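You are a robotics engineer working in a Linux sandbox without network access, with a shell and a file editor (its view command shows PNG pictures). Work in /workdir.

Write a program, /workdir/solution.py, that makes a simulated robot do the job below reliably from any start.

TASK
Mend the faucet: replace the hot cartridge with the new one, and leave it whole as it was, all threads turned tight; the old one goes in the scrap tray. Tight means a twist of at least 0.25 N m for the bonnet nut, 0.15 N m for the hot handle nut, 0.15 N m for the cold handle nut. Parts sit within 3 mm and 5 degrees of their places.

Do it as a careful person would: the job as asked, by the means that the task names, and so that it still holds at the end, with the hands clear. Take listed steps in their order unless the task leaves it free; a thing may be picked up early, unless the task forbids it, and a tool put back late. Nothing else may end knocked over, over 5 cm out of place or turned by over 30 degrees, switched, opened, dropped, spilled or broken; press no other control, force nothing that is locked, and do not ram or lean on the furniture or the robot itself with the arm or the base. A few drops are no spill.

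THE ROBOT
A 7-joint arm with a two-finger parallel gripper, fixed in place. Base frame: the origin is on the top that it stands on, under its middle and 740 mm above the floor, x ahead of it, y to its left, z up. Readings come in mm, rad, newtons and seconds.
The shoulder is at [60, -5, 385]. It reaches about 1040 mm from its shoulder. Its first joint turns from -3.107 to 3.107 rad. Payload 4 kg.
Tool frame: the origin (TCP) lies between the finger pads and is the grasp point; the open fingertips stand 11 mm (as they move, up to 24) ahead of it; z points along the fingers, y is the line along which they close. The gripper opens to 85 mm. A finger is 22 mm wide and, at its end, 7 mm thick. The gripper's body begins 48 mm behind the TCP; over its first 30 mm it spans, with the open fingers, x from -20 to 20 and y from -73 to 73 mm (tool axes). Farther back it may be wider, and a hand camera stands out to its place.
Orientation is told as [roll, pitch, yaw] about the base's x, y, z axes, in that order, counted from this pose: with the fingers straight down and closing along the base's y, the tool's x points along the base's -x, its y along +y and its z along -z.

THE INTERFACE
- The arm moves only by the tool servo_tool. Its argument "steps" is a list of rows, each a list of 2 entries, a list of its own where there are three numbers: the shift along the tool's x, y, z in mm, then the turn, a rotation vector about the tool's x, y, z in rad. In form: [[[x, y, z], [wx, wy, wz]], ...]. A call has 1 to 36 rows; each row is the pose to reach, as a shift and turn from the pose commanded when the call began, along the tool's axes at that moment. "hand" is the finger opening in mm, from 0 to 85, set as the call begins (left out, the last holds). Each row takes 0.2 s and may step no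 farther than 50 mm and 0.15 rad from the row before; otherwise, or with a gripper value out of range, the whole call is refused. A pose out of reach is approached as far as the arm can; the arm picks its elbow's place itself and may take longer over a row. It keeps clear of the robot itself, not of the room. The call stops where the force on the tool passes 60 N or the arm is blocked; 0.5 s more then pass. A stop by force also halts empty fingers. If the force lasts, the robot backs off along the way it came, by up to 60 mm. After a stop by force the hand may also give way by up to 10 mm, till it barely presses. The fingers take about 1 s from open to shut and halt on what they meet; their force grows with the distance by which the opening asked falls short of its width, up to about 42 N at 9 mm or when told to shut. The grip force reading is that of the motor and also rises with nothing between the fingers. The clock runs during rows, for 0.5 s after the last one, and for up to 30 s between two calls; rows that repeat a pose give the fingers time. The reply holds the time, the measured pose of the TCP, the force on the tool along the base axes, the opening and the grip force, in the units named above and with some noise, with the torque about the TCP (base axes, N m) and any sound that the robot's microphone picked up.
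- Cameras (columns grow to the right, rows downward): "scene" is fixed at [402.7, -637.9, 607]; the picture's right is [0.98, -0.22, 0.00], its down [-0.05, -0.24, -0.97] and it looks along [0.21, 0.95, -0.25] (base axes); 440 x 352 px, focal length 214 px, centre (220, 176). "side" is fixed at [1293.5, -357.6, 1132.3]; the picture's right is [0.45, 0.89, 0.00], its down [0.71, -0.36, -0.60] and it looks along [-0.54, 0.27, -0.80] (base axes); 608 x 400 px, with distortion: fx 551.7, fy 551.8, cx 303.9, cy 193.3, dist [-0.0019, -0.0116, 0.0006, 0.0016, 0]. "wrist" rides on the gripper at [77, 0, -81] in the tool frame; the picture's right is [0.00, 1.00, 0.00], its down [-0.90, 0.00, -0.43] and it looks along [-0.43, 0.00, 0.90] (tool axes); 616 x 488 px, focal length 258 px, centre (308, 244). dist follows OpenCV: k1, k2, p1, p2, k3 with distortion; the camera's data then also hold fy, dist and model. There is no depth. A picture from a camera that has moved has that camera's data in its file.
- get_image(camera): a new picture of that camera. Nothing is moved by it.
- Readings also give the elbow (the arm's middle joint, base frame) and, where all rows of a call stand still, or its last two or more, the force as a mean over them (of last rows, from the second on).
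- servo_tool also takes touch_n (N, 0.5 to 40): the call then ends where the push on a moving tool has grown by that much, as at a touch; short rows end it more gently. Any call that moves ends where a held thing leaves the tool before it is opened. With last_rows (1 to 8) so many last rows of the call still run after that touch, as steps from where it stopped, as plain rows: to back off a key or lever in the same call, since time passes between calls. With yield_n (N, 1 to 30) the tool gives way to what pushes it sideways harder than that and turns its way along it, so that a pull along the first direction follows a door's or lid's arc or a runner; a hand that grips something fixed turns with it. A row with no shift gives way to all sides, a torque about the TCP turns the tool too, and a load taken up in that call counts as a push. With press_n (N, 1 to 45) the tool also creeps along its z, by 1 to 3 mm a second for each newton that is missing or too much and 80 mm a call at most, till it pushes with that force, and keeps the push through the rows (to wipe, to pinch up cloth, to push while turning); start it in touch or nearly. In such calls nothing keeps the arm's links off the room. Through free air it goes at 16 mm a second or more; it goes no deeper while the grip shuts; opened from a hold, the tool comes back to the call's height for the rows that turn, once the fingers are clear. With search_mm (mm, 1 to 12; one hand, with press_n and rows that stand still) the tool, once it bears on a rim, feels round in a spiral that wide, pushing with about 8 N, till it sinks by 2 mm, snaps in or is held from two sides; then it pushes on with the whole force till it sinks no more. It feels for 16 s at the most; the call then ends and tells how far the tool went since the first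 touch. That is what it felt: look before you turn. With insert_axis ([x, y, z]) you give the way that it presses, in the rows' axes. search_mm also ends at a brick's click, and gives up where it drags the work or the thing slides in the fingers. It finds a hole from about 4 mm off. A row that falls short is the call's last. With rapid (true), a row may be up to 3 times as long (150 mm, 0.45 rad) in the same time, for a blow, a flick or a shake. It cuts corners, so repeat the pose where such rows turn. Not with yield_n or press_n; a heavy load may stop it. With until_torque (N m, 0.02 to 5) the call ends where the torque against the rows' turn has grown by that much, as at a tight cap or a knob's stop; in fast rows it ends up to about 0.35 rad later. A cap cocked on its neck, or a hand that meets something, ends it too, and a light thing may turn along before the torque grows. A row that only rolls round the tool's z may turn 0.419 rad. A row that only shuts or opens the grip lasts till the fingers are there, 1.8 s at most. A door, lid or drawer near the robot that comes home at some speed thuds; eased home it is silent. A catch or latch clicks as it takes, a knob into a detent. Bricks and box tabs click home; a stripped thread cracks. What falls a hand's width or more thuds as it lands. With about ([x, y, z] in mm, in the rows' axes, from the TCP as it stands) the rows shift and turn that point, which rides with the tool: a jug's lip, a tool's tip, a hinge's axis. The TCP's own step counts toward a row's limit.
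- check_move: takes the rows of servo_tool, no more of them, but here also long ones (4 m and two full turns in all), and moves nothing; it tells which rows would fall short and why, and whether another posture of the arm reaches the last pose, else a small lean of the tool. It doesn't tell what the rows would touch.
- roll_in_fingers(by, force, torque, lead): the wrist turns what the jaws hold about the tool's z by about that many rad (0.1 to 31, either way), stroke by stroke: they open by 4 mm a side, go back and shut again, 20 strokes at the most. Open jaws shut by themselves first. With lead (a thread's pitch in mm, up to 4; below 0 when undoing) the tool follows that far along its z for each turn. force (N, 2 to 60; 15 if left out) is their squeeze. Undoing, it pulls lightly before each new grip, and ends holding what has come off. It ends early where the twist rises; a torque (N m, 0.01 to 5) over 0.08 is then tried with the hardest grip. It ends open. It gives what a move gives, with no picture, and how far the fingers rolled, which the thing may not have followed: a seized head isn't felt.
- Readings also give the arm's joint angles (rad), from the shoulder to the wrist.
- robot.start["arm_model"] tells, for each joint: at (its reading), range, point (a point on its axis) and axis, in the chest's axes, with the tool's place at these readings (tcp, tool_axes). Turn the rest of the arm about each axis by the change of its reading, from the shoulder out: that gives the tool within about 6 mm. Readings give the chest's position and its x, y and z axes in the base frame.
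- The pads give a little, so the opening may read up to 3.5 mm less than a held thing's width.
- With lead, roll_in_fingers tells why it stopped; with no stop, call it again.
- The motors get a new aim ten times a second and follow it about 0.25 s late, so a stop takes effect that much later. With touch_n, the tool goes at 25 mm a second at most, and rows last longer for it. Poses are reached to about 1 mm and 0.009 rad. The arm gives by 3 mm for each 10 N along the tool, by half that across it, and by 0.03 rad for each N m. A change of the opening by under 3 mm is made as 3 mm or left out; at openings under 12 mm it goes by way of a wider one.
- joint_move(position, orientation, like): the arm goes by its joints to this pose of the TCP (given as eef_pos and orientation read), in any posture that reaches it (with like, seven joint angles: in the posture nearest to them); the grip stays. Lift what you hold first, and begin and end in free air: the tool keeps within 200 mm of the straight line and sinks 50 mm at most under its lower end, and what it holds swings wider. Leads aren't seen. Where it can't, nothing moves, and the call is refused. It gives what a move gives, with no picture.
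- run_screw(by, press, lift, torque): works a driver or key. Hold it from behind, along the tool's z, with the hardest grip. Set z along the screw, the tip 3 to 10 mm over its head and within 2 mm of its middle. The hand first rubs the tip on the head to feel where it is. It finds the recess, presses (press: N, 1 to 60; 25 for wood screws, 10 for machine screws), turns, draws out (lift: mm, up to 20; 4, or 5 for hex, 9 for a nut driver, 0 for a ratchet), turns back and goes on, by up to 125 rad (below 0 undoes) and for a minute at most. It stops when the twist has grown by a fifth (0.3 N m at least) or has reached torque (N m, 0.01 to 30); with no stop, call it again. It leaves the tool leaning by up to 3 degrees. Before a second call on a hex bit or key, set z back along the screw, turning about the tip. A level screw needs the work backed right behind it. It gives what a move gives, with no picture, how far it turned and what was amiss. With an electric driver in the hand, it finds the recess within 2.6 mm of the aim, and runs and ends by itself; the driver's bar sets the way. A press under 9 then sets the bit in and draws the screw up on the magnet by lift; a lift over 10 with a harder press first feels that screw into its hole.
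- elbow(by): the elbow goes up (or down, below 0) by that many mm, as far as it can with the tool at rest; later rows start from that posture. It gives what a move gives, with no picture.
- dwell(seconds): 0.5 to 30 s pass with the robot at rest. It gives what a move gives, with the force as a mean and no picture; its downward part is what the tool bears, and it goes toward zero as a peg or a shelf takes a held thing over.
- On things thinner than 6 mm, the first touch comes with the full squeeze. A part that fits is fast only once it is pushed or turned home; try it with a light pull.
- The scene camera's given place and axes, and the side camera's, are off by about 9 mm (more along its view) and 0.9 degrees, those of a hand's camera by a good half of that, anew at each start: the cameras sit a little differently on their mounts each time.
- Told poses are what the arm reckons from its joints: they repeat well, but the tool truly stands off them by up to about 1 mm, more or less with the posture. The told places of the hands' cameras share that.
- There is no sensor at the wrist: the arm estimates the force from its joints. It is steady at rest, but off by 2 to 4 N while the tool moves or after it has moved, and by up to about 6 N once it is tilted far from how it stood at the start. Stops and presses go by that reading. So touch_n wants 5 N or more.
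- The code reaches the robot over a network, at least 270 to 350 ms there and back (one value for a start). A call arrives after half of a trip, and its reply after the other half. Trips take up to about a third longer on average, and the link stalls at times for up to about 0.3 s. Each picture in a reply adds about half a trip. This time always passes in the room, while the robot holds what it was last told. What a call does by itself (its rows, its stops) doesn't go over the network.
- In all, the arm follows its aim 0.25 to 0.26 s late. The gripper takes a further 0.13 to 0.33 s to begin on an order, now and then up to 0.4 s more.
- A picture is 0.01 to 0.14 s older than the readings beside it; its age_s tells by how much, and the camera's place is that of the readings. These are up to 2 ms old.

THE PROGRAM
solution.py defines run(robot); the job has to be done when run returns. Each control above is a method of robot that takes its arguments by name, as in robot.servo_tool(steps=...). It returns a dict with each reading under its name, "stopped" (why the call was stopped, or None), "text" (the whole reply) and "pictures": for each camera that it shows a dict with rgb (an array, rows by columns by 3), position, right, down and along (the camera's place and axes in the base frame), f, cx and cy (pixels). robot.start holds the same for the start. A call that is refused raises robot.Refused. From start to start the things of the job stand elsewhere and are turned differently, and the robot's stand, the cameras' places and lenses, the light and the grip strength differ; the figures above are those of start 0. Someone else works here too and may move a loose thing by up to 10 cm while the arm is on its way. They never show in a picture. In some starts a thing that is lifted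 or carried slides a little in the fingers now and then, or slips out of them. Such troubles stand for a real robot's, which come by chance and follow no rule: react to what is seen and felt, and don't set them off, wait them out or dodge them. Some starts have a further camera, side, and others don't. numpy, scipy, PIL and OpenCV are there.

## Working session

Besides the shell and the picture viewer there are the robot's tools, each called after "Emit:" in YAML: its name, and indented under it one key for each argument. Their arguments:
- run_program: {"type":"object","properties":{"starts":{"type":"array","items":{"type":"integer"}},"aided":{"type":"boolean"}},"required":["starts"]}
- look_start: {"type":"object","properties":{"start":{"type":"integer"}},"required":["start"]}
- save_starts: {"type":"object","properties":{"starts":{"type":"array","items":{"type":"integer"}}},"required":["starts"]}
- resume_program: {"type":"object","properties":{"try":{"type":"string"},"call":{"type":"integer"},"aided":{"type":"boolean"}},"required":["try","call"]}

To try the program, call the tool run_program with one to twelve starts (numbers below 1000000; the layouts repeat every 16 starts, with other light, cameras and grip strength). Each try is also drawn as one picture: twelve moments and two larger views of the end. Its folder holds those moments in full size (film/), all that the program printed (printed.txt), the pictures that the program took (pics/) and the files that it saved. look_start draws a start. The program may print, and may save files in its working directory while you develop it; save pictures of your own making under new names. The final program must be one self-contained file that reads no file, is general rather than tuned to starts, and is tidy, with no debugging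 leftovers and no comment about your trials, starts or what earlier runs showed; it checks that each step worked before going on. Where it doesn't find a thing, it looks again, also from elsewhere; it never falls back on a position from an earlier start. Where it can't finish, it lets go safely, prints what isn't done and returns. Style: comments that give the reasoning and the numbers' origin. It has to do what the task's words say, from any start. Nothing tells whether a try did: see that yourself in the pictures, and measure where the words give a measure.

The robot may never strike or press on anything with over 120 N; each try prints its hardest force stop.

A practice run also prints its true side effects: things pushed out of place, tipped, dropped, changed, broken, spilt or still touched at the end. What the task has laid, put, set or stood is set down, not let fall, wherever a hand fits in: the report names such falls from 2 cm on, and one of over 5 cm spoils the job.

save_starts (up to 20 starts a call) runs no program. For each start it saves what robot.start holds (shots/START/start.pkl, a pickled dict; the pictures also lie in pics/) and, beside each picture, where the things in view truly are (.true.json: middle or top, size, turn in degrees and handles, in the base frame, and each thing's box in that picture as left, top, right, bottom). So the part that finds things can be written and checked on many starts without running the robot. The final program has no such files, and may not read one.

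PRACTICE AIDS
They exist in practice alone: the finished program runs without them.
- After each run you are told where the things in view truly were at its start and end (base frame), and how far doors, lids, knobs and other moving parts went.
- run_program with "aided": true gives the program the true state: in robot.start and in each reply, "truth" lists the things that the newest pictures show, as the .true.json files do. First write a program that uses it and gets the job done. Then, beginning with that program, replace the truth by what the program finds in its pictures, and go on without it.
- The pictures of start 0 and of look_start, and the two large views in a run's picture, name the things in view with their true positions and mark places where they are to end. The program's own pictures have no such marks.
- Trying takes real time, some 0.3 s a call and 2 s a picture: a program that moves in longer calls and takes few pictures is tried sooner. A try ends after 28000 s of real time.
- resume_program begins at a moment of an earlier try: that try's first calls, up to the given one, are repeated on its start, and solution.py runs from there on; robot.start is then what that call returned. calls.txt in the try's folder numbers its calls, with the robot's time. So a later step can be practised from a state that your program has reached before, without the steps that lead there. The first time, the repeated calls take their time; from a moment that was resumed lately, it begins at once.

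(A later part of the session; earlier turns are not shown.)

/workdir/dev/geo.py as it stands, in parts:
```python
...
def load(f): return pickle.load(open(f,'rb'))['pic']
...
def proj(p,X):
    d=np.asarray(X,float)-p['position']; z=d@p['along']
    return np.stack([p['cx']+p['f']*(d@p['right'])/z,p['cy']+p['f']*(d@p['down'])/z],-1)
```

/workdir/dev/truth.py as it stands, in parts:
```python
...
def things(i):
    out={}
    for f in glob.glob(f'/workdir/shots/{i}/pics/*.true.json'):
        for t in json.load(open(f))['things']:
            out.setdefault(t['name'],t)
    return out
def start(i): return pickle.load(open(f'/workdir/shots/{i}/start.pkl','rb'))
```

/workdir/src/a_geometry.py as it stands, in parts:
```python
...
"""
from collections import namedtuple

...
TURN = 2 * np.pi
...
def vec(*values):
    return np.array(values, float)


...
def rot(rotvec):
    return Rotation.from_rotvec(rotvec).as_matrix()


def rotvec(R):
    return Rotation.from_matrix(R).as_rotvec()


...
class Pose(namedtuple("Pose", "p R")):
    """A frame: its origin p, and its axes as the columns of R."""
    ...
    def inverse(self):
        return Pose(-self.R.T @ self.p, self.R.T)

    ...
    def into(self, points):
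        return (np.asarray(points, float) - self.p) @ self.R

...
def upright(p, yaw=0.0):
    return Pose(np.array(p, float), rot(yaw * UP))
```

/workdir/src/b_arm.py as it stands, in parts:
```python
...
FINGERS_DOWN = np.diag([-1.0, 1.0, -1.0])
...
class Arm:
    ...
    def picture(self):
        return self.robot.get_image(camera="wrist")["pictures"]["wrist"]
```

```bash
cd /workdir && cat src/b_arm.py && cat dev/t1.py dev/geo.py dev/truth.py dev/mont.py
```

```text
# --------------------------------------------------------------------------------------------- arm

FINGERS_DOWN = np.diag([-1.0, 1.0, -1.0])
# From arm_model: the shoulder, the wrist centre's distance behind the TCP, and how near and far the
# elbow's range lets that centre be (243 and 735), less a margin.
SHOULDER = vec(60, 0, 385)
WRIST_BACK = 309.5
REACH = (247.0, 718.0)
# The last joint ends at 3.05; well before that the arm helps it by swinging its elbow far out.
ROLL_LIMIT = 2.5


def tool_axes(yaw, pitch=0.0):
    """Fingers down, then leaned about their closing line: a positive pitch raises the camera."""
    return rot(yaw * UP) @ FINGERS_DOWN @ rot([0, pitch, 0])


def wrist_of(pose):
    return pose.p - WRIST_BACK * pose.axis


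def bearing(point):
    return np.arctan2(point[1] - SHOULDER[1], point[0] - SHOULDER[0])


def lean_and_roll(pose):
    """The tool's lean from straight down, and the last joint's angle with the elbow straight up."""
    lean = swing(-UP, pose.axis)
    level = rot(-lean) @ pose.R @ FINGERS_DOWN
    return lean, wrap(np.arctan2(level[1, 0], level[0, 0]) - bearing(wrist_of(pose)) + np.pi)


def in_reach(pose):
    near = REACH[0] <= np.linalg.norm(wrist_of(pose) - SHOULDER) <= REACH[1]
    return near and abs(lean_and_roll(pose)[1]) <= ROLL_LIMIT


def pulled_into_reach(pose):
    offset = wrist_of(pose) - SHOULDER
    distance = np.linalg.norm(offset)
    return Pose(pose.p + offset * (np.clip(distance, REACH[0] + 0.1, REACH[1] - 0.1) / distance - 1), pose.R)


def tip_lead(opening):
    """How far the fingertips stand ahead of the TCP: 11 when open, 24 when shut, on links 57 long."""
    return 24.0 - 54.0 * (1 - np.sqrt(1 - (opening / 114.3 - 0.094) ** 2))


def straight(a, b, step):
    """Rows on the straight way from a to b."""
    turn = rotvec(a.R.T @ b.R)
    count = int(max(np.linalg.norm(b.p - a.p) / step, np.linalg.norm(turn) / 0.12)) + 1
    return [Pose(a.p + (b.p - a.p) * s, a.R @ rot(turn * s)) for s in np.arange(1, count + 1) / count]


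def sweep(a, b, step, roll_a=None):
    """Rows from a to b that swing the wrist round the shoulder and keep the last joint in its range."""
    def coordinates(pose):
        lean, roll = lean_and_roll(pose)
        wrist = wrist_of(pose)
        return np.r_[np.hypot(*(wrist - SHOULDER)[:2]), bearing(wrist), pose.p[2], roll, lean]

    def pose_at(c):
        R = rot(c[4:]) @ tool_axes(c[3] + c[1] - np.pi)
        p = SHOULDER + c[0] * vec(np.cos(c[1]), np.sin(c[1]), 0) + WRIST_BACK * R[:, 2]
        return pulled_into_reach(Pose(vec(p[0], p[1], c[2]), R))

    start, end = coordinates(a), coordinates(b)
    if roll_a is not None:
        start[3] = roll_a
    change = end - start
    angle = abs(change[3] + change[1]) + np.linalg.norm(change[4:])
    count = int(max(1.2 * np.linalg.norm(b.p - a.p) / step, angle / 0.12)) + 1
    return [pose_at(start + change * k / count) for k in range(1, count)] + [b]


class Arm:
    """Absolute moves on top of servo_tool, whose rows count from the pose last commanded."""

    def __init__(self, robot):
        self.robot = robot
        self.reply = robot.start
        self.aim = self.pose
        self.asked = 85.0

    @property
    def pose(self):
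        R = Rotation.from_euler("xyz", self.reply["orientation"]).as_matrix() @ FINGERS_DOWN
        return Pose(np.array(self.reply["eef_pos"], float), R)

    @property
    def roll(self):
        joint = self.reply["joint angles"][6]
        return joint + wrap(lean_and_roll(self.aim)[1] - joint)

    @property
    def opening(self):
        return self.reply["opening"]

    @property
    def force(self):
        return np.array(self.reply.get("mean force", self.reply["contact_force"]), float)

    @property
    def twist(self):
        """Torque on the tool about the vertical; positive against a clockwise turn seen from above."""
        return self.reply["wrist_torque"][2]

    def servo(self, rows, end, **options):
        """One call that ends on the pose end; True if it got there."""
        self.reply = self.robot.servo_tool(steps=[[list(map(float, v)) for v in row] for row in rows], **options)
        done = not self.reply["stopped"] and "out of reach" not in self.reply["text"]
        self.aim = end if done else self.pose
        return done

    def follow(self, poses, **options):
        """Runs the poses as rows and comes to rest on the last; False if it was stopped on the way."""
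        poses = list(poses)
        while poses:
            # 22 rows of 0.12 rad keep each row's rotation vector under half a turn.
            batch, poses = poses[:22], poses[22:]
            steps = [self.aim.inverse() @ pose for pose in batch]
            rows = [(step.p, rotvec(step.R)) for step in steps]
            if not self.servo(rows + rows[-1:] * (not poses), batch[-1], **options):
                return False
        return True

    def trust_reading(self, share):
        """In free air a miss is partly joint friction, partly a wrong idea of the commanded pose."""
        miss = self.aim.inverse() @ self.pose
        turn = rotvec(miss.R)
        if np.linalg.norm(miss.p) > 2.5 or np.linalg.norm(turn) > 0.025:
            share = 1.0
        self.aim = self.aim @ Pose(miss.p * share, rot(turn * share))

    def glide(self, poses, **options):
        """A move through free air."""
        if not self.follow(poses, **options):
            raise Failure("the arm was stopped in free air: " + (self.reply["stopped"] or "out of reach"))
        self.trust_reading(0.3)

    def line(self, goal, step=30.0, **options):
        self.glide(straight(self.aim, goal, step), **options)

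    def settle(self, goal, within=0.5):
        """Nudges the tool until it reads within so many mm of the goal; 0.01 rad counts as a mm."""
        for _ in range(5):
            miss = goal.inverse() @ self.pose
            if max(np.linalg.norm(miss.p), 100 * np.linalg.norm(rotvec(miss.R))) <= within:
                break
            self.trust_reading(0.3)
            self.line(goal)

    def feel(self, goal, force=6.0, step=2.0):
        """Goes slowly toward the goal; True if a touch ended the move."""
        return not self.follow(straight(self.aim, goal, step), touch_n=force)

    def grip(self, opening):
        self.asked = float(np.clip(opening, 0, 85))
        self.servo([(np.zeros(3), np.zeros(3))], self.aim, hand=self.asked)

    def picture(self):
        return self.robot.get_image(camera="wrist")["pictures"]["wrist"]


import pickle
def run(robot):
    arm=Arm(robot); data=[]
    T={t['name']:t for t in robot.start['truth']}
    hot=T['hot handle nut']; F=upright([hot['centre'][0],hot['centre'][1],0],np.radians(hot['yaw']))
    def snap(tag):
        l=robot.get_image(camera='wrist'); data.append(dict(tag=tag,pic=l['pictures']['wrist'],pose=tuple(arm.pose),truth=l['truth'],opening=arm.opening,joints=arm.reply['joint angles']))
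        print(tag,'elbow',arm.reply['elbow'],'j',arm.reply['joint angles'],'roll',round(arm.roll,2))
    def at(p,roll,pitch=0): 
        p=np.array(p,float); return pulled_into_reach(Pose(p,tool_axes(bearing(p)+roll-np.pi,pitch)))
    def go(g): arm.glide(sweep(arm.aim,g,40,arm.roll))
    for k,x in enumerate((-60,130,320)):
        go(at(F.out([x,0,340]),0,0.3)); snap(f'map{k}')
    go(at(F.out([0,0,340]),0))
    for k,(roll,z) in enumerate(((0,250),(-2.1,180),(-0.7,175),(0.7,175),(2.1,180),(1.0,230))):
        g=at(F.out([0,0,z]),roll); go(g); snap(f'cal{k}')
    for k in range(8):
        g=at(F.out([0,0,180+20*(k%2)]),0.3*k-1); go(g)
        out=[]
        for i in range(5):
            m=g.inverse()@arm.pose; out.append('%.1f/%.0f'%(np.linalg.norm(m.p),1000*np.linalg.norm(rotvec(m.R))))
            if k%2: arm.trust_reading(0.3)
            arm.line(g)
        print(k%2,out)
    pickle.dump(data,open('data.pkl','wb'))
import pickle,numpy as np
def load(f): return pickle.load(open(f,'rb'))['pic']
def ray(p,u,v):
    d=p['along']+p['right']*(u-p['cx'])/p['f']+p['down']*(v-p['cy'])/p['f']; return d/np.linalg.norm(d)
def hit(p,u,v,ax,val):
    d=ray(p,u,v); return np.round(p['position']+d*(val-p['position'][ax])/d[ax],1)
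def proj(p,X):
    d=np.asarray(X,float)-p['position']; z=d@p['along']
    return np.stack([p['cx']+p['f']*(d@p['right'])/z,p['cy']+p['f']*(d@p['down'])/z],-1)
import json,glob,pickle,numpy as np
def things(i):
    out={}
    for f in glob.glob(f'/workdir/shots/{i}/pics/*.true.json'):
        for t in json.load(open(f))['things']:
            out.setdefault(t['name'],t)
    return out
def start(i): return pickle.load(open(f'/workdir/shots/{i}/start.pkl','rb'))
import sys,cv2,numpy as np
# usage: mont.py out cols scale [x0,y0,x1,y1|-] files...
out,cols,sc,crop=sys.argv[1],int(sys.argv[2]),float(sys.argv[3]),sys.argv[4]
ims=[]
for f in sys.argv[5:]:
    im=cv2.imread(f)
    if crop!='-':
        x0,y0,x1,y1=map(int,crop.split(',')); im=im[y0:y1,x0:x1]
    im=cv2.resize(im,None,fx=sc,fy=sc,interpolation=cv2.INTER_CUBIC if sc>1 else cv2.INTER_AREA)
    cv2.putText(im,f.split('/')[-1][:-4],(3,14),0,0.5,(0,255,0),1)
    ims.append(im)
H=max(i.shape[0] for i in ims);W=max(i.shape[1] for i in ims)
ims=[cv2.copyMakeBorder(i,0,H-i.shape[0],0,W-i.shape[1],0) for i in ims]
while len(ims)%cols: ims.append(np.zeros_like(ims[0]))
cv2.imwrite(out,np.vstack([np.hstack(ims[i:i+cols]) for i in range(0,len(ims),cols)]))
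```

```bash
cd /workdir && cat > dev/sheet.py <<'EOF'
import sys,pickle,cv2,numpy as np
# sheet.py out cols scale data.pkl tag...
out,cols,sc,f=sys.argv[1],int(sys.argv[2]),float(sys.argv[3]),sys.argv[4]
D=pickle.load(open(f,'rb')); tags=sys.argv[5:]
ims=[]
for d in D:
    if tags and not any(d['tag'].startswith(t) for t in tags): continue
    im=np.ascontiguousarray(d['pic']['rgb'][:,:,::-1]); im=cv2.resize(im,None,fx=sc,fy=sc,interpolation=cv2.INTER_AREA)
    cv2.putText(im,d['tag'],(3,14),0,0.5,(0,255,0),1); ims.append(im)
while len(ims)%cols: ims.append(np.zeros_like(ims[0]))
cv2.imwrite(out,np.vstack([np.hstack(ims[i:i+cols]) for i in range(0,len(ims),cols)]))
EOF
python dev/sheet.py /tmp/a.png 3 1 runs/015_start4/data.pkl map cal0 cal1 cal2; python -c "
import pickle
D=pickle.load(open('runs/015_start4/data.pkl','rb'))
for t in D[1]['truth']: print(t)
print({k:v for k,v in D[1]['pic'].items() if k!='rgb'})
"
```

```text
{'name': 'new cartridge', 'centre': [624.0, -139.0, 40.0], 'size': [22.0, 22.0, 79.0], 'yaw': 163.0, 'tilt': 0, 'foot_top_z': [0.0, 79.0]}
{'name': 'trim bell', 'centre': [679.0, -312.0, 83.0], 'size': [48.0, 48.0, 55.0], 'yaw': 135.0, 'tilt': 0, 'foot_top_z': [55.0, 110.0]}
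{'name': 'cross handle', 'centre': [679.0, -312.0, 121.0], 'size': [60.0, 60.0, 14.0], 'yaw': 135.0, 'tilt': 0, 'foot_top_z': [114.0, 128.0]}
{'name': 'trim bell', 'centre': [537.0, -169.0, 83.0], 'size': [48.0, 48.0, 55.0], 'yaw': 135.0, 'tilt': 0, 'foot_top_z': [55.0, 110.0]}
{'name': 'cross handle', 'centre': [537.0, -169.0, 121.0], 'size': [60.0, 60.0, 14.0], 'yaw': 135.0, 'tilt': 0, 'foot_top_z': [114.0, 128.0]}
{'name': 'hot handle nut', 'centre': [679.0, -312.0, 135.0], 'size': [25.0, 25.0, 14.0], 'yaw': 135.0, 'tilt': 0, 'foot_top_z': [128.0, 142.0]}
{'name': 'cold handle nut', 'centre': [537.0, -169.0, 135.0], 'size': [25.0, 25.0, 14.0], 'yaw': 135.0, 'tilt': 0, 'foot_top_z': [128.0, 142.0]}
{'name': 'scrap tray inside', 'top': [324.0, -51.0, 4.0], 'size': [140.0, 110.0], 'yaw': 173.0}
{'position': array([ 633.9, -239.9,  441. ]), 'right': array([-0.3847, -0.923 , -0.0057]), 'down': array([-0.9133,  0.3799,  0.1465]), 'along': array([-0.1331,  0.0616, -0.9892]), 'f': 257.7, 'cx': 308.0, 'cy': 244.0, 'age_s': 0.05}
```

View /tmp/a.png

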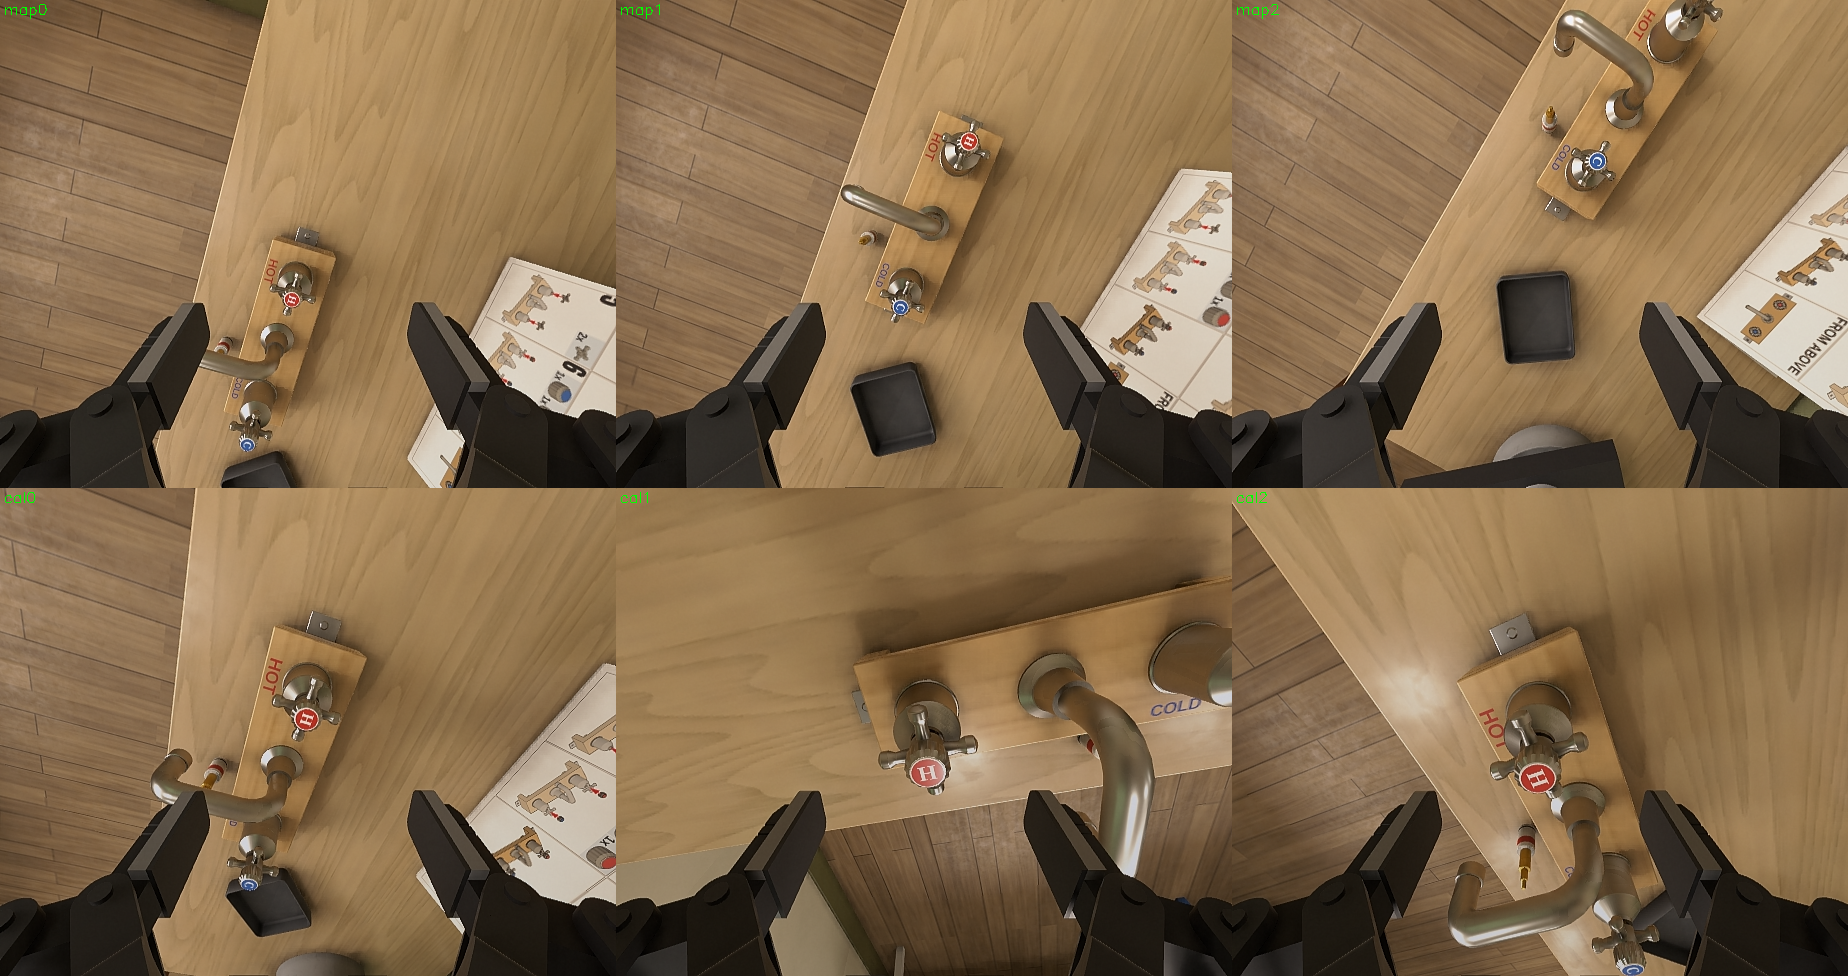

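```bash
cd /workdir && python dev/sheet.py /tmp/a.png 3 1 runs/015_start10/data.pkl map cal0 cal1 cal5; python dev/sheet.py /tmp/b.png 3 1 runs/015_start7/data.pkl map cal0 cal1 cal5
```

```text
(no output)
```

View /tmp/a.png

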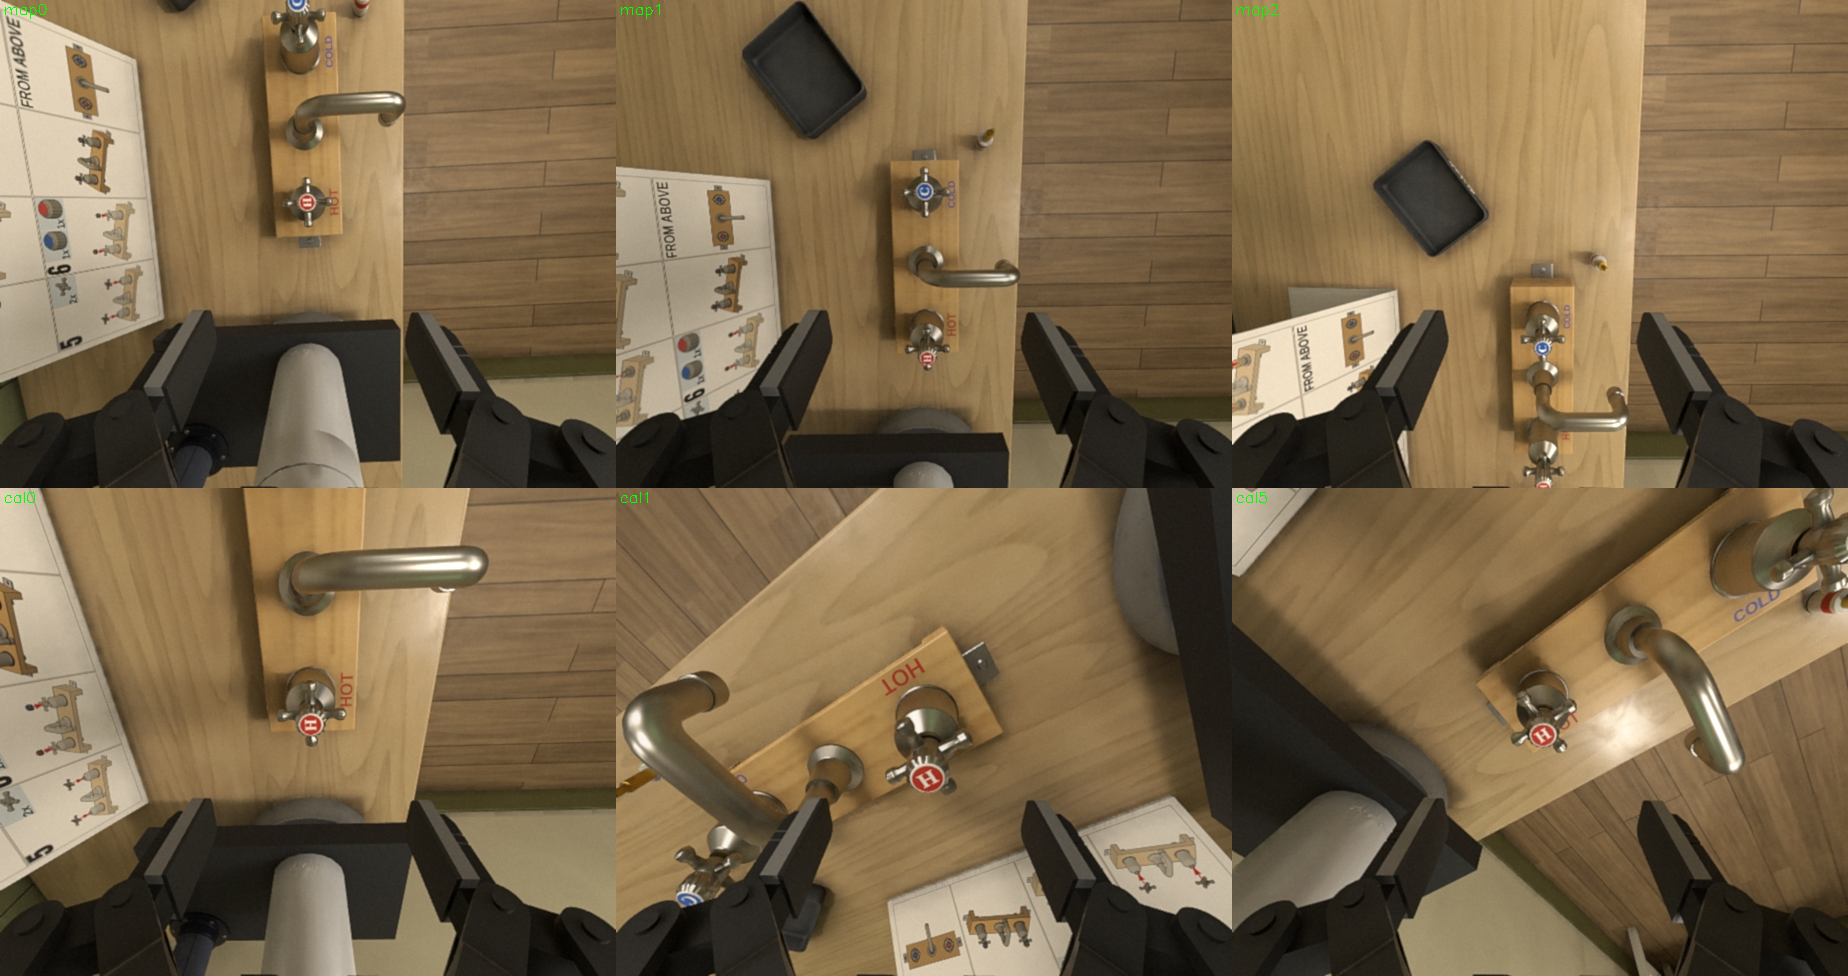

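View /tmp/b.png

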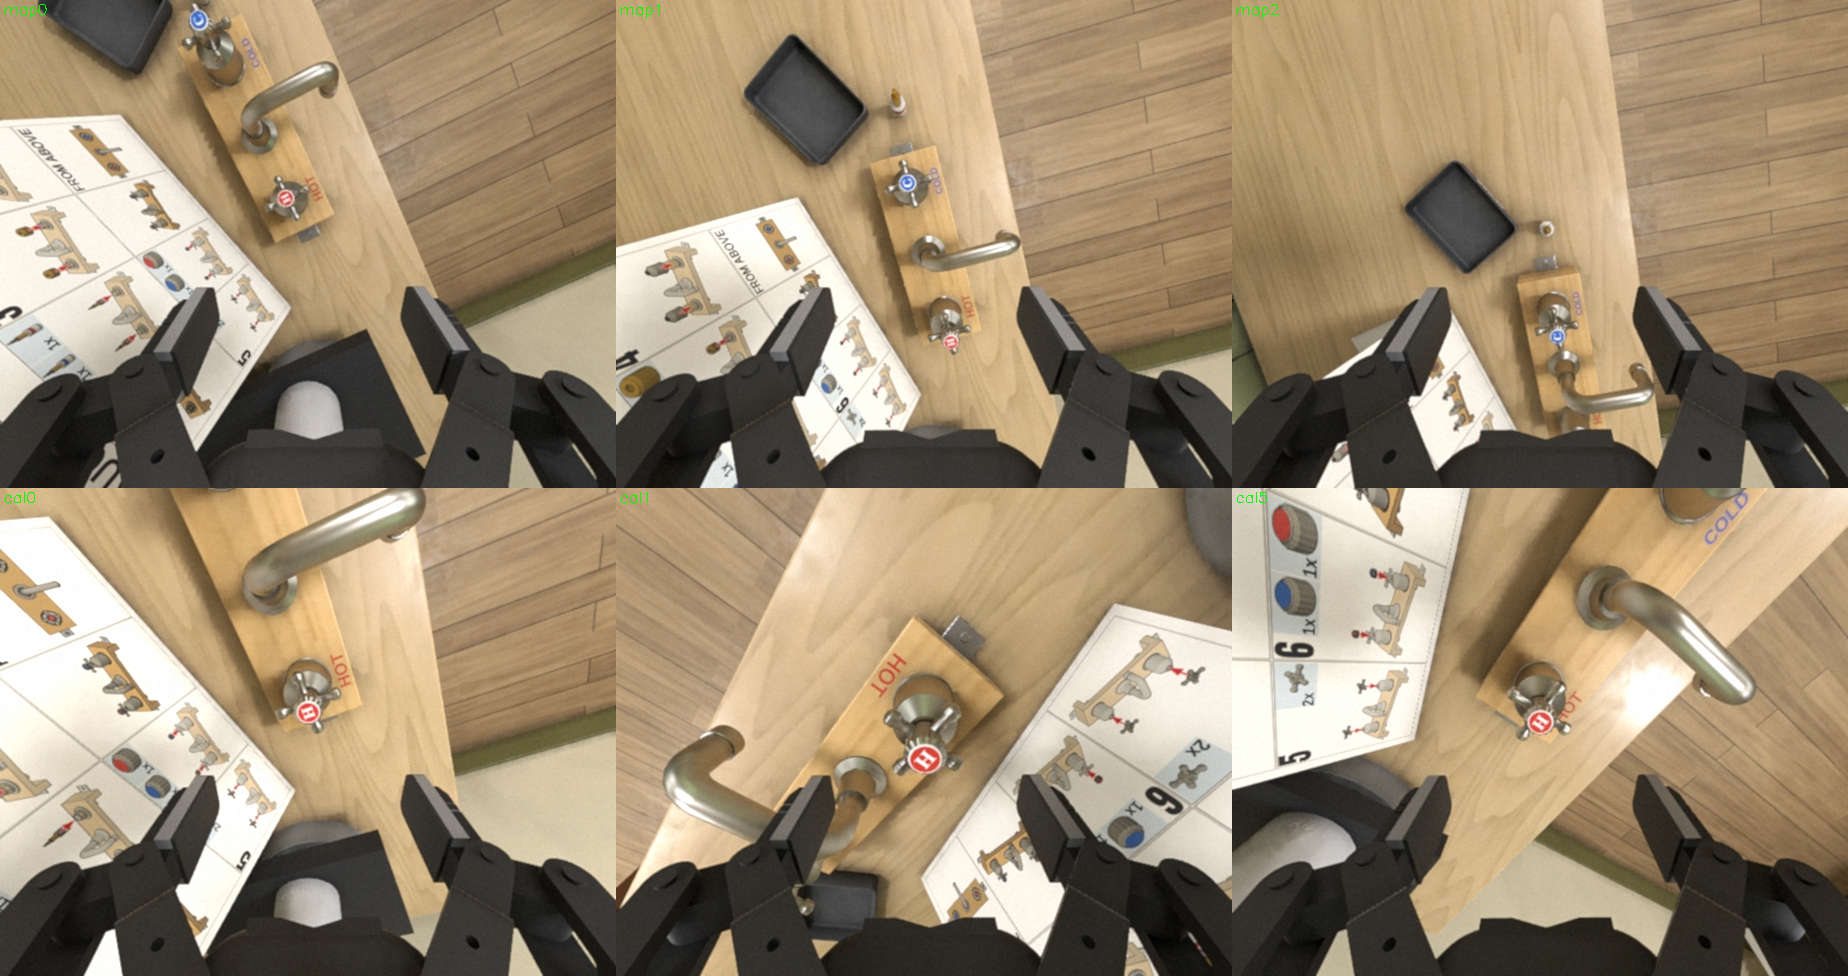

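```bash
cd /workdir && cat > /tmp/q.py <<'EOF'
import sys; sys.path.insert(0,'dev')
exec(open('src/a_geometry.py').read()); exec(open('src/b_arm.py').read())
from truth import *
for i in range(16):
    s=start(i); p=s['pictures']['wrist']
    R=Rotation.from_euler('xyz',s['orientation']).as_matrix()@FINGERS_DOWN; T=Pose(np.array(s['eef_pos']),R)
    C=T.inverse()@Pose(p['position'],np.c_[p['right'],p['down'],p['along']])
    print(i,C.p.round(1),C.R[:,2].round(3),C.R[:,0].round(3),p['rgb'].shape,{k:v for k,v in p.items() if k not in('rgb','position','right','down','along')},list(s['pictures']))
EOF
python /tmp/q.py
```

```text
0 [ 77.8  -0.5 -81.7] [-0.429 -0.     0.903] [-0.  1. -0.] (488, 616, 3) {'f': 257.7, 'cx': 308.0, 'cy': 244.0, 'age_s': 0.108} ['scene', 'wrist', 'side']
1 [ 77.7  -0.4 -81.4] [-0.43  -0.001  0.903] [0.    1.    0.001] (488, 616, 3) {'f': 257.7, 'cx': 308.0, 'cy': 244.0, 'age_s': 0.024} ['scene', 'wrist', 'side']
2 [ 77.5  -0.5 -81.8] [-0.43  -0.001  0.903] [-0.002  1.    -0.   ] (488, 616, 3) {'f': 257.7, 'cx': 308.0, 'cy': 244.0, 'age_s': 0.053} ['scene', 'wrist', 'side']
3 [ 77.8  -0.1 -81.6] [-0.431  0.001  0.902] [ 0.001  1.    -0.   ] (488, 616, 3) {'f': 257.7, 'cx': 308.0, 'cy': 244.0, 'age_s': 0.037} ['scene', 'wrist', 'side']
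4 [ 77.8  -0.4 -81.7] [-0.43   0.001  0.903] [-0.     1.    -0.001] (488, 616, 3) {'f': 257.7, 'cx': 308.0, 'cy': 244.0, 'age_s': 0.032} ['scene', 'wrist', 'side']
5 [ 77.8  -0.5 -81.5] [-0.431  0.     0.902] [0.001 1.    0.   ] (488, 616, 3) {'f': 257.7, 'cx': 308.0, 'cy': 244.0, 'age_s': 0.025} ['scene', 'wrist', 'side']
6 [ 77.8  -0.3 -81.7] [-0.429  0.001  0.903] [ 0.     1.    -0.001] (488, 616, 3) {'f': 257.7, 'cx': 308.0, 'cy': 244.0, 'age_s': 0.128} ['scene', 'wrist', 'side']
7 [ 78.   -0.2 -81.9] [-0.43  -0.001  0.903] [-0.001  1.     0.   ] (488, 616, 3) {'f': 257.7, 'cx': 308.0, 'cy': 244.0, 'age_s': 0.045} ['scene', 'wrist', 'side']
8 [ 77.9  -0.2 -81.3] [-0.431 -0.001  0.903] [0.001 1.    0.002] (488, 616, 3) {'f': 257.7, 'cx': 308.0, 'cy': 244.0, 'age_s': 0.044} ['scene', 'wrist', 'side']
9 [ 77.4  -0.4 -81.9] [-0.429  0.     0.904] [-0.001  1.    -0.   ] (488, 616, 3) {'f': 257.7, 'cx': 308.0, 'cy': 244.0, 'age_s': 0.053} ['scene', 'wrist', 'side']
10 [ 77.6  -0.5 -81.7] [-0.43   0.     0.903] [-0.002  1.    -0.001] (488, 616, 3) {'f': 257.7, 'cx': 308.0, 'cy': 244.0, 'age_s': 0.048} ['scene', 'wrist', 'side']
11 [ 78.   -0.3 -81.7] [-0.43  -0.001  0.903] [-0.     1.     0.001] (488, 616, 3) {'f': 257.7, 'cx': 308.0, 'cy': 244.0, 'age_s': 0.046} ['scene', 'wrist', 'side']
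12 [ 77.7  -0.1 -81.8] [-0.432  0.     0.902] [-0.  1. -0.] (488, 616, 3) {'f': 257.7, 'cx': 308.0, 'cy': 244.0, 'age_s': 0.041} ['scene', 'wrist', 'side']
13 [ 77.7  -0.2 -81.4] [-0.432  0.     0.902] [-0.001  1.    -0.001] (488, 616, 3) {'f': 257.7, 'cx': 308.0, 'cy': 244.0, 'age_s': 0.115} ['scene', 'wrist', 'side']
14 [ 78.   -0.3 -81.5] [-0.43  -0.002  0.903] [-0.001  1.     0.002] (488, 616, 3) {'f': 257.7, 'cx': 308.0, 'cy': 244.0, 'age_s': 0.023} ['scene', 'wrist', 'side']
15 [ 77.8  -0.3 -81.3] [-0.429  0.     0.903] [0.002 1.    0.001] (488, 616, 3) {'f': 257.7, 'cx': 308.0, 'cy': 244.0, 'age_s': 0.026} ['scene', 'wrist', 'side']
```

```bash
cd /workdir && cat > /tmp/q.py <<'EOF'
import sys,pickle; sys.path.insert(0,'dev')
import numpy as np,cv2
from geo import *
rows=[]
for s in (0,4,7,10):
    D=pickle.load(open(f'runs/015_start{s}/data.pkl','rb')); row=[]
    for d in D[1:2]+D[3:]:
        p=d['pic']; t=[t for t in d['truth'] if t['name']=='hot handle nut'][0]
        u,v=proj(p,[*t['centre'][:2],142]); im=cv2.getRectSubPix(np.ascontiguousarray(p['rgb'][:,:,::-1]),(80,80),(float(u),float(v)))
        row.append(cv2.resize(im,None,fx=3,fy=3,interpolation=cv2.INTER_CUBIC))
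    rows.append(np.hstack(row))
cv2.imwrite('/tmp/a.png',np.vstack(rows))
from truth import things
print([ (k,v) for k,v in things(0).items() if 'leaf' in k or 'tray' in k or 'faucet' in k]); print(list(things(0)))
EOF
python /tmp/q.py
```

```text
[('scrap tray inside', {'name': 'scrap tray inside', 'top': [894.0, 72.0, 4.0], 'size': [140.0, 110.0], 'yaw': 15.0})]
['new cartridge', 'trim bell', 'cross handle', 'hot handle nut', 'cold handle nut', 'scrap tray inside']
```

View /tmp/a.png

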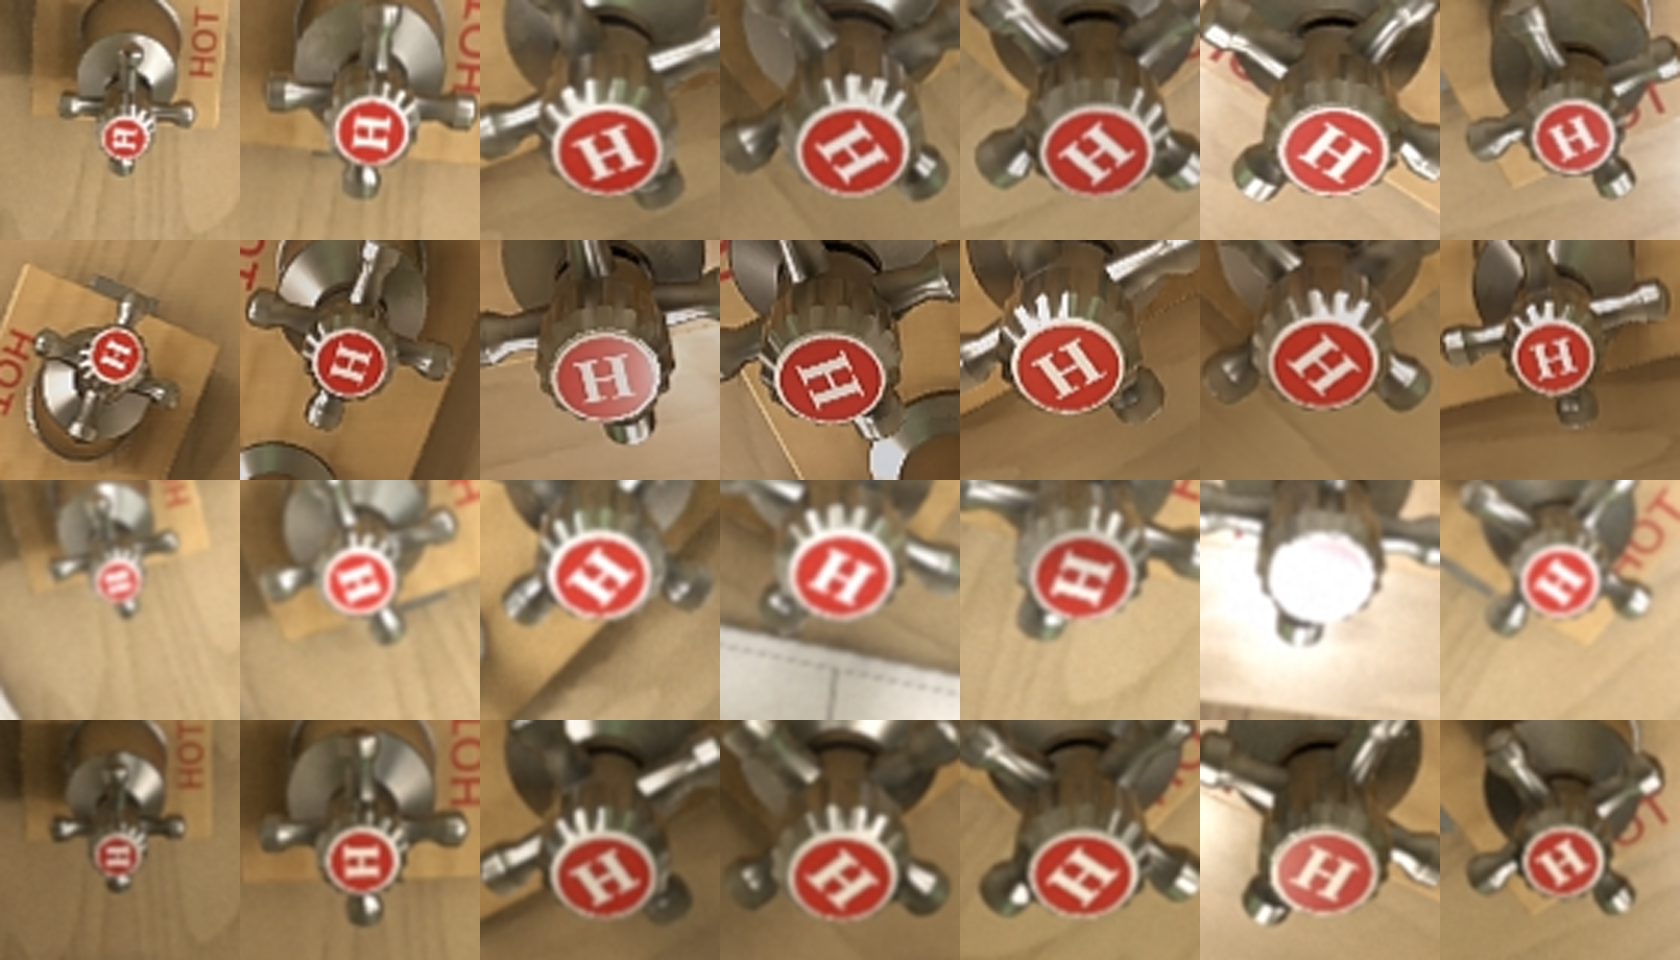

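```bash
cd /workdir && cat > src/d_vision.py <<'EOF'


# ------------------------------------------------------------------------------------------ vision

class View:
    """One wrist picture. The camera's told place is corrected by the error of its mount."""

    def __init__(self, picture, tool, mount_error):
        self.rgb = picture["rgb"].astype(np.float32)
        self.tool = tool
        axes = np.column_stack([picture[name] for name in ("right", "down", "along")])
        self.told = Pose(np.array(picture["position"], float), Rotation.from_matrix(axes).as_matrix())
        self.camera = self.told @ mount_error
        self.focal = picture["f"]
        self.centre = vec(picture["cx"], picture["cy"]) - 0.5

    def project(self, points, camera=None):
        local = (camera or self.camera).into(points)
        return self.centre + self.focal * local[..., :2] / np.maximum(local[..., 2:], 1e-3)

    def sample(self, image, points):
        """The image where it shows these points; NaN beyond its border."""
        pixels = self.project(points)
        return ndimage.map_coordinates(image, [pixels[..., 1], pixels[..., 0]], order=1, cval=np.nan)

    def share(self, amount):
        """A colour difference as a share of the brightness, so that shade does not change it."""
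        return amount / (self.rgb.sum(axis=2) + 30)

    @cached_property
    def red(self):
        """About 0.45 on red paint, 0 on white, metal and wood, whose green lies midway from red to blue."""
        r, g, b = np.moveaxis(self.rgb, 2, 0)
        return np.maximum(self.share(r - g - abs(g - b)), 0)

    @cached_property
    def blue(self):
        return np.maximum(self.share(self.rgb[..., 2] - self.rgb[..., 0]), 0)


def ring(radius, count, height=0.0):
    angles = np.arange(count) * TURN / count
    return np.column_stack([radius * np.cos(angles), radius * np.sin(angles), np.full(count, height)])


def level_grid(centre, half, step):
    """Points on a level square round the centre, as rows by columns by 3."""
    offsets = np.arange(-half, half + step / 2, step)
    return centre + np.stack([*np.meshgrid(offsets, offsets), np.zeros((len(offsets),) * 2)], axis=-1)


def peaks(scores, spacing, floor, count):
    """Indices of the highest local maxima above the floor, best first."""
    found = np.argwhere((scores == ndimage.maximum_filter(scores, spacing)) & (scores > floor))
    return [tuple(index) for index in sorted(found, key=lambda index: -scores[tuple(index)])[:count]]


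def find_discs(view, colour, near, within):
    """Centres of the coloured index discs, taken to be level with the point near, best first."""
    grid = level_grid(near, within + 14, 1.0)
    patch = np.nan_to_num(view.sample(colour, grid))
    distance = np.linalg.norm(level_grid(np.zeros(3), 14, 1.0), axis=2)
    inside, outside = distance < DISC_RADIUS, (distance > DISC_RADIUS + 2) & (distance < 14)
    scores = cv2.filter2D(patch, -1, inside / inside.sum() - 2 * outside / outside.sum())
    centres = [fit_disc(view, colour, grid[index]) for index in peaks(scores, 15, 0.05, 4)]
    return [centre for centre in centres if centre is not None and np.linalg.norm(centre - near) < within]


def fit_disc(view, colour, centre):
    """The centre of the circle where the colour ends, or None if that is no circle of the right size."""
    spokes, radii = ring(1.0, 36), np.arange(5.5, 12, 0.1)
    for _ in range(3):
        profiles = np.nan_to_num(view.sample(colour, centre + spokes[:, None] * radii[:, None]))
        ends = radii[ndimage.gaussian_filter1d(profiles, 5, axis=1, order=1).argmin(axis=1)]
        design = np.column_stack([spokes[:, :2], np.ones(len(spokes))])
        fit = optimize.least_squares(lambda x: design @ x - ends, [0, 0, DISC_RADIUS], loss="cauchy", f_scale=0.3)
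        centre = centre + vec(*fit.x[:2], 0)
    is_round = np.percentile(abs(fit.fun), 80) < 0.5
    return centre if is_round and abs(fit.x[2] - DISC_RADIUS) < 1.3 else None


def spot_faucet(view):
    """Frames of the faucet that this picture allows: a red and a blue disc, the valves' distance apart."""
    below = vec(*view.camera.p[:2], DISC_HEIGHT)
    hots, colds = (find_discs(view, colour, below, 550) for colour in (view.red, view.blue))
    return [upright(hot * [1, 1, 0], np.arctan2(*(cold - hot)[1::-1])) for hot in hots for cold in colds
            if abs(np.linalg.norm(cold - hot) - VALVE_SPACING) < 14]


def calibrate(sightings, faucet):
    """Fits the camera's mount and the faucet's frame to sightings of the discs: (view, disc, pixel).

    Returns both, and the median miss in pixels. The mount is told to be off by about 5 mm and 0.01 rad.
    """
    def unpack(x):
        return Pose(x[:3] * 5, rot(x[3:6] * 0.01)), upright(vec(x[6], x[7], 0), x[8])

    def misses(x):
        error, frame = unpack(x)
        seen = [view.project(frame.out(disc), view.told @ error) - pixel for view, disc, pixel in sightings]
        return np.r_[np.ravel(seen), 0.4 * x[:6]]

    fit = optimize.least_squares(misses, np.r_[np.zeros(6), faucet.p[:2], faucet.yaw], loss="soft_l1")
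    return *unpack(fit.x), np.median(abs(fit.fun[:-6]))
EOF
sed -i 's/^from collections import namedtuple/from collections import namedtuple\nfrom functools import cached_property/' src/a_geometry.py
cat > dev/lib.py <<'EOF'
import sys,pickle,glob,os
sys.path.insert(0,'/workdir/dev')
for _f in sorted(glob.glob('/workdir/src/*.py')): exec(compile(open(_f).read(),_f,'exec'))
IDENT=Pose(np.zeros(3),np.eye(3))
EOF
cat > /tmp/q.py <<'EOF'
DISC_RADIUS=8.5;DISC_HEIGHT=142;VALVE_SPACING=202
exec(open('dev/lib.py').read())
import time
cal={}
for s in (0,4,7,10):
    D=pickle.load(open(f'runs/015_start{s}/data.pkl','rb'))
    V=[View(d['pic'],Pose(*d['pose']),IDENT) for d in D]
    t=time.time(); print([[ (f.p[:2].round(),round(np.degrees(f.yaw))) for f in spot_faucet(v)] for v in V[:3]],time.time()-t)
    F=spot_faucet(V[1])[0]; S=[]
    for v in V:
        for disc,c in ((vec(0,0,142),v.red),(vec(VALVE_SPACING,0,142),v.blue)):
            for f in find_discs(v,c,F.out(disc),25)[:1]: S.append((v,disc,v.project(f)))
    e,F,m=calibrate(S,F); cal[s]=(tuple(e),tuple(F))
    T={t['name']:t for d in D for t in d['truth']}
    print(s,len(S),e.p.round(1),rotvec(e.R).round(4),F.p.round(2),np.degrees(F.yaw).round(2),m,T['hot handle nut']['centre'],T['cold handle nut']['centre'])
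    print(np.round([v.project(F.out(d),v.told@e)-p for v,d,p in S],1).tolist())
    # free spacing, z, f
    def mis(x):
        er=Pose(x[:3]*5,rot(x[3:6]*.01)); fr=upright(vec(x[6],x[7],x[10]),x[8]); o=[]
        for v,d,p in S:
            q=v.project(fr.out(d*[x[9]/202,1,1]),v.told@er); o.append((q-v.centre)*x[11]+v.centre-p)
        return np.r_[np.ravel(o),.4*x[:6],x[10]/3]
    r=optimize.least_squares(mis,np.r_[e.p/5,rotvec(e.R)*100,F.p[:2],F.yaw,202,0,1]); print('  free',r.x.round(3),np.sqrt(np.mean(r.fun**2)))
pickle.dump(cal,open('/tmp/cal.pkl','wb'))
EOF
python /tmp/q.py
```

```text
[[], [(array([440.,  37.]), 0)], []] 0.9713172912597656
0 10 [-1.9 -4.5  9.5] [ 0.0001 -0.0047 -0.0055] [449.52  39.72   0.  ] -0.02 0.08184129682713603 [449.0, 40.0, 135.0] [651.0, 40.0, 135.0]
[[0.1, 0.1], [0.0, -0.1], [-0.0, 0.0], [0.0, 0.0], [-0.2, -0.1], [0.4, -0.1], [-0.0, -0.3], [-0.3, -0.1], [0.1, 0.6], [-0.1, -0.0]]
  free [-3.82000e-01 -9.66000e-01  1.32900e+00 -1.45000e-01 -4.56000e-01
 -5.44000e-01  4.49522e+02  3.97420e+01 -0.00000e+00  2.01967e+02
  2.47000e-01  1.01000e+00] 0.23175610747495468
[[(array([ 676., -308.]), 135)], [(array([ 680., -312.]), 135)], []] 0.9536001682281494
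4 12 [ 0.1 -0.5  8.9] [ 0.0057 -0.0001  0.0013] [ 679.65 -310.23    0.  ] 135.14 0.09208460984052635 [679.0, -312.0, 135.0] [537.0, -169.0, 135.0]
[[-0.1, -0.1], [-0.0, -0.0], [0.3, -0.0], [0.1, -0.0], [-0.3, 0.2], [0.2, -0.2], [-0.1, 0.3], [0.0, -0.0], [0.1, 0.0], [-0.1, -0.3], [-0.1, 0.1], [-0.0, 0.1]]
  free [-3.00000e-03 -1.30000e-01  1.58200e+00  5.11000e-01  6.00000e-02
  1.16000e-01  6.79641e+02 -3.10223e+02  2.35900e+00  2.01872e+02
 -9.00000e-03  1.00400e+00] 0.17654493710065708
[[(array([ 354., -112.]), 0)], [(array([ 356., -112.]), 0)], []] 0.8715362548828125
7 10 [-1.1  2.  -0.4] [-0.011   0.005   0.0032] [ 348.97 -110.22    0.  ] -0.04 0.0828084006403742 [349.0, -110.0, 135.0] [551.0, -110.0, 135.0]
[[0.1, -0.0], [0.0, 0.0], [-0.1, 0.2], [-0.1, 0.2], [0.1, -0.2], [0.0, -0.1], [-0.1, 0.0], [0.1, 0.1], [0.0, -0.0], [-0.1, -0.1]]
  free [-2.21000e-01  4.11000e-01 -2.52000e-01 -1.09400e+00  4.97000e-01
  3.20000e-01  3.48974e+02 -1.10217e+02 -1.00000e-03  2.02015e+02
  1.88000e-01  1.00200e+00] 0.13526245414948554
[[], [], []] 0.8122286796569824Traceback (most recent call last):
  File "/tmp/q.py", line 9, in <module>
    F=spot_faucet(V[1])[0]; S=[]
      ~~~~~~~~~~~~~~~~~^^^
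IndexError: list index out of range
```

```bash
cd /workdir && cat > /tmp/q2.py <<'EOF'
DISC_RADIUS=8.5;DISC_HEIGHT=142;VALVE_SPACING=202
src=open('dev/lib.py').read(); exec(src)
def fit_disc(view, colour, centre):
    spokes, radii = ring(1.0, 36), np.arange(5.5, 12, 0.1)
    for _ in range(3):
        profiles = np.nan_to_num(view.sample(colour, centre + spokes[:, None] * radii[:, None]))
        ends = radii[ndimage.gaussian_filter1d(profiles, 5, axis=1, order=1).argmin(axis=1)]
        design = np.column_stack([spokes[:, :2], np.ones(len(spokes))])
        fit = optimize.least_squares(lambda x: design @ x - ends, [0, 0, DISC_RADIUS], loss="cauchy", f_scale=0.3)
        centre = centre + vec(*fit.x[:2], 0)
    print('    ',centre.round(1),fit.x[2].round(2),np.percentile(abs(fit.fun), [50,80]).round(2), 'val',view.sample(colour,centre+ring(6.5,20)).mean().round(2))
    return centre
for s in (0,10):
    D=pickle.load(open(f'runs/015_start{s}/data.pkl','rb'))
    V=[View(d['pic'],Pose(*d['pose']),IDENT) for d in D]
    for v in V[:5]:
        print(s,'view'); spot_faucet(v)
EOF
python /tmp/q2.py
```

```text
0 view
     [447.2  35.6 142. ] 8.04 [0.14 0.25] val 0.27
     [367.1 323.8 142. ] 6.38 [0.16 0.5 ] val 0.1
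     [330.3 314.2 142. ] 6.26 [0.19 0.63] val 0.06
0 view
     [440.1  36.7 142. ] 7.96 [0.15 0.25] val 0.28
     [375.7 324.4 142. ] 6.47 [0.24 0.97] val 0.11
     [649.4  35.6 142. ] 7.98 [0.07 0.11] val 0.26
     [338.8 314.7 142. ] 6.4 [0.18 0.92] val 0.08
0 view
     [642.7  36.7 142. ] 8.03 [0.08 0.24] val 0.24
0 view
     [445.2  36.1 142. ] 8.41 [0.08 0.12] val 0.34
     [341.1 307.4 142. ] 6.82 [0.42 0.88] val 0.14
0 view
     [450.5  47.6 142. ] 8.86 [0.04 0.07] val 0.33
     [670.8  46.5 142. ] 8.76 [0.13 0.35] val 0.24
10 view
     [293.9 -11.4 142. ] 7.75 [0.15 0.34] val 0.23
     [305.  292.6 142. ] 6.38 [0.13 0.52] val 0.09
     [267.1 294.4 142. ] 6.23 [0.14 0.36] val 0.04
     [496.7 -13.4 142. ] 5.89 [0.16 0.87] val nan
10 view
     [290.9  -9.7 142. ] 7.74 [0.27 0.59] val 0.21
     [317.1 294.4 142. ] 6.36 [0.17 0.46] val 0.08
     [496.1 -11.4 142. ] 7.69 [0.1  0.11] val 0.18
     [279.4 295.7 142. ] 6.23 [0.16 0.57] val 0.04
10 view
     [293.2  -7.3 142. ] 5.95 [0.16 0.63] val nan
     [493.1  -9.7 142. ] 7.61 [0.12 0.3 ] val 0.17
10 view
     [292.1 -10.6 142. ] 7.96 [0.06 0.16] val 0.33
10 view
     [302.8  -2.  142. ] 8.32 [0.08 0.12] val 0.32
     [511.2  -5.2 142. ] 7.76 [0.1  0.56] val 0.15
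```

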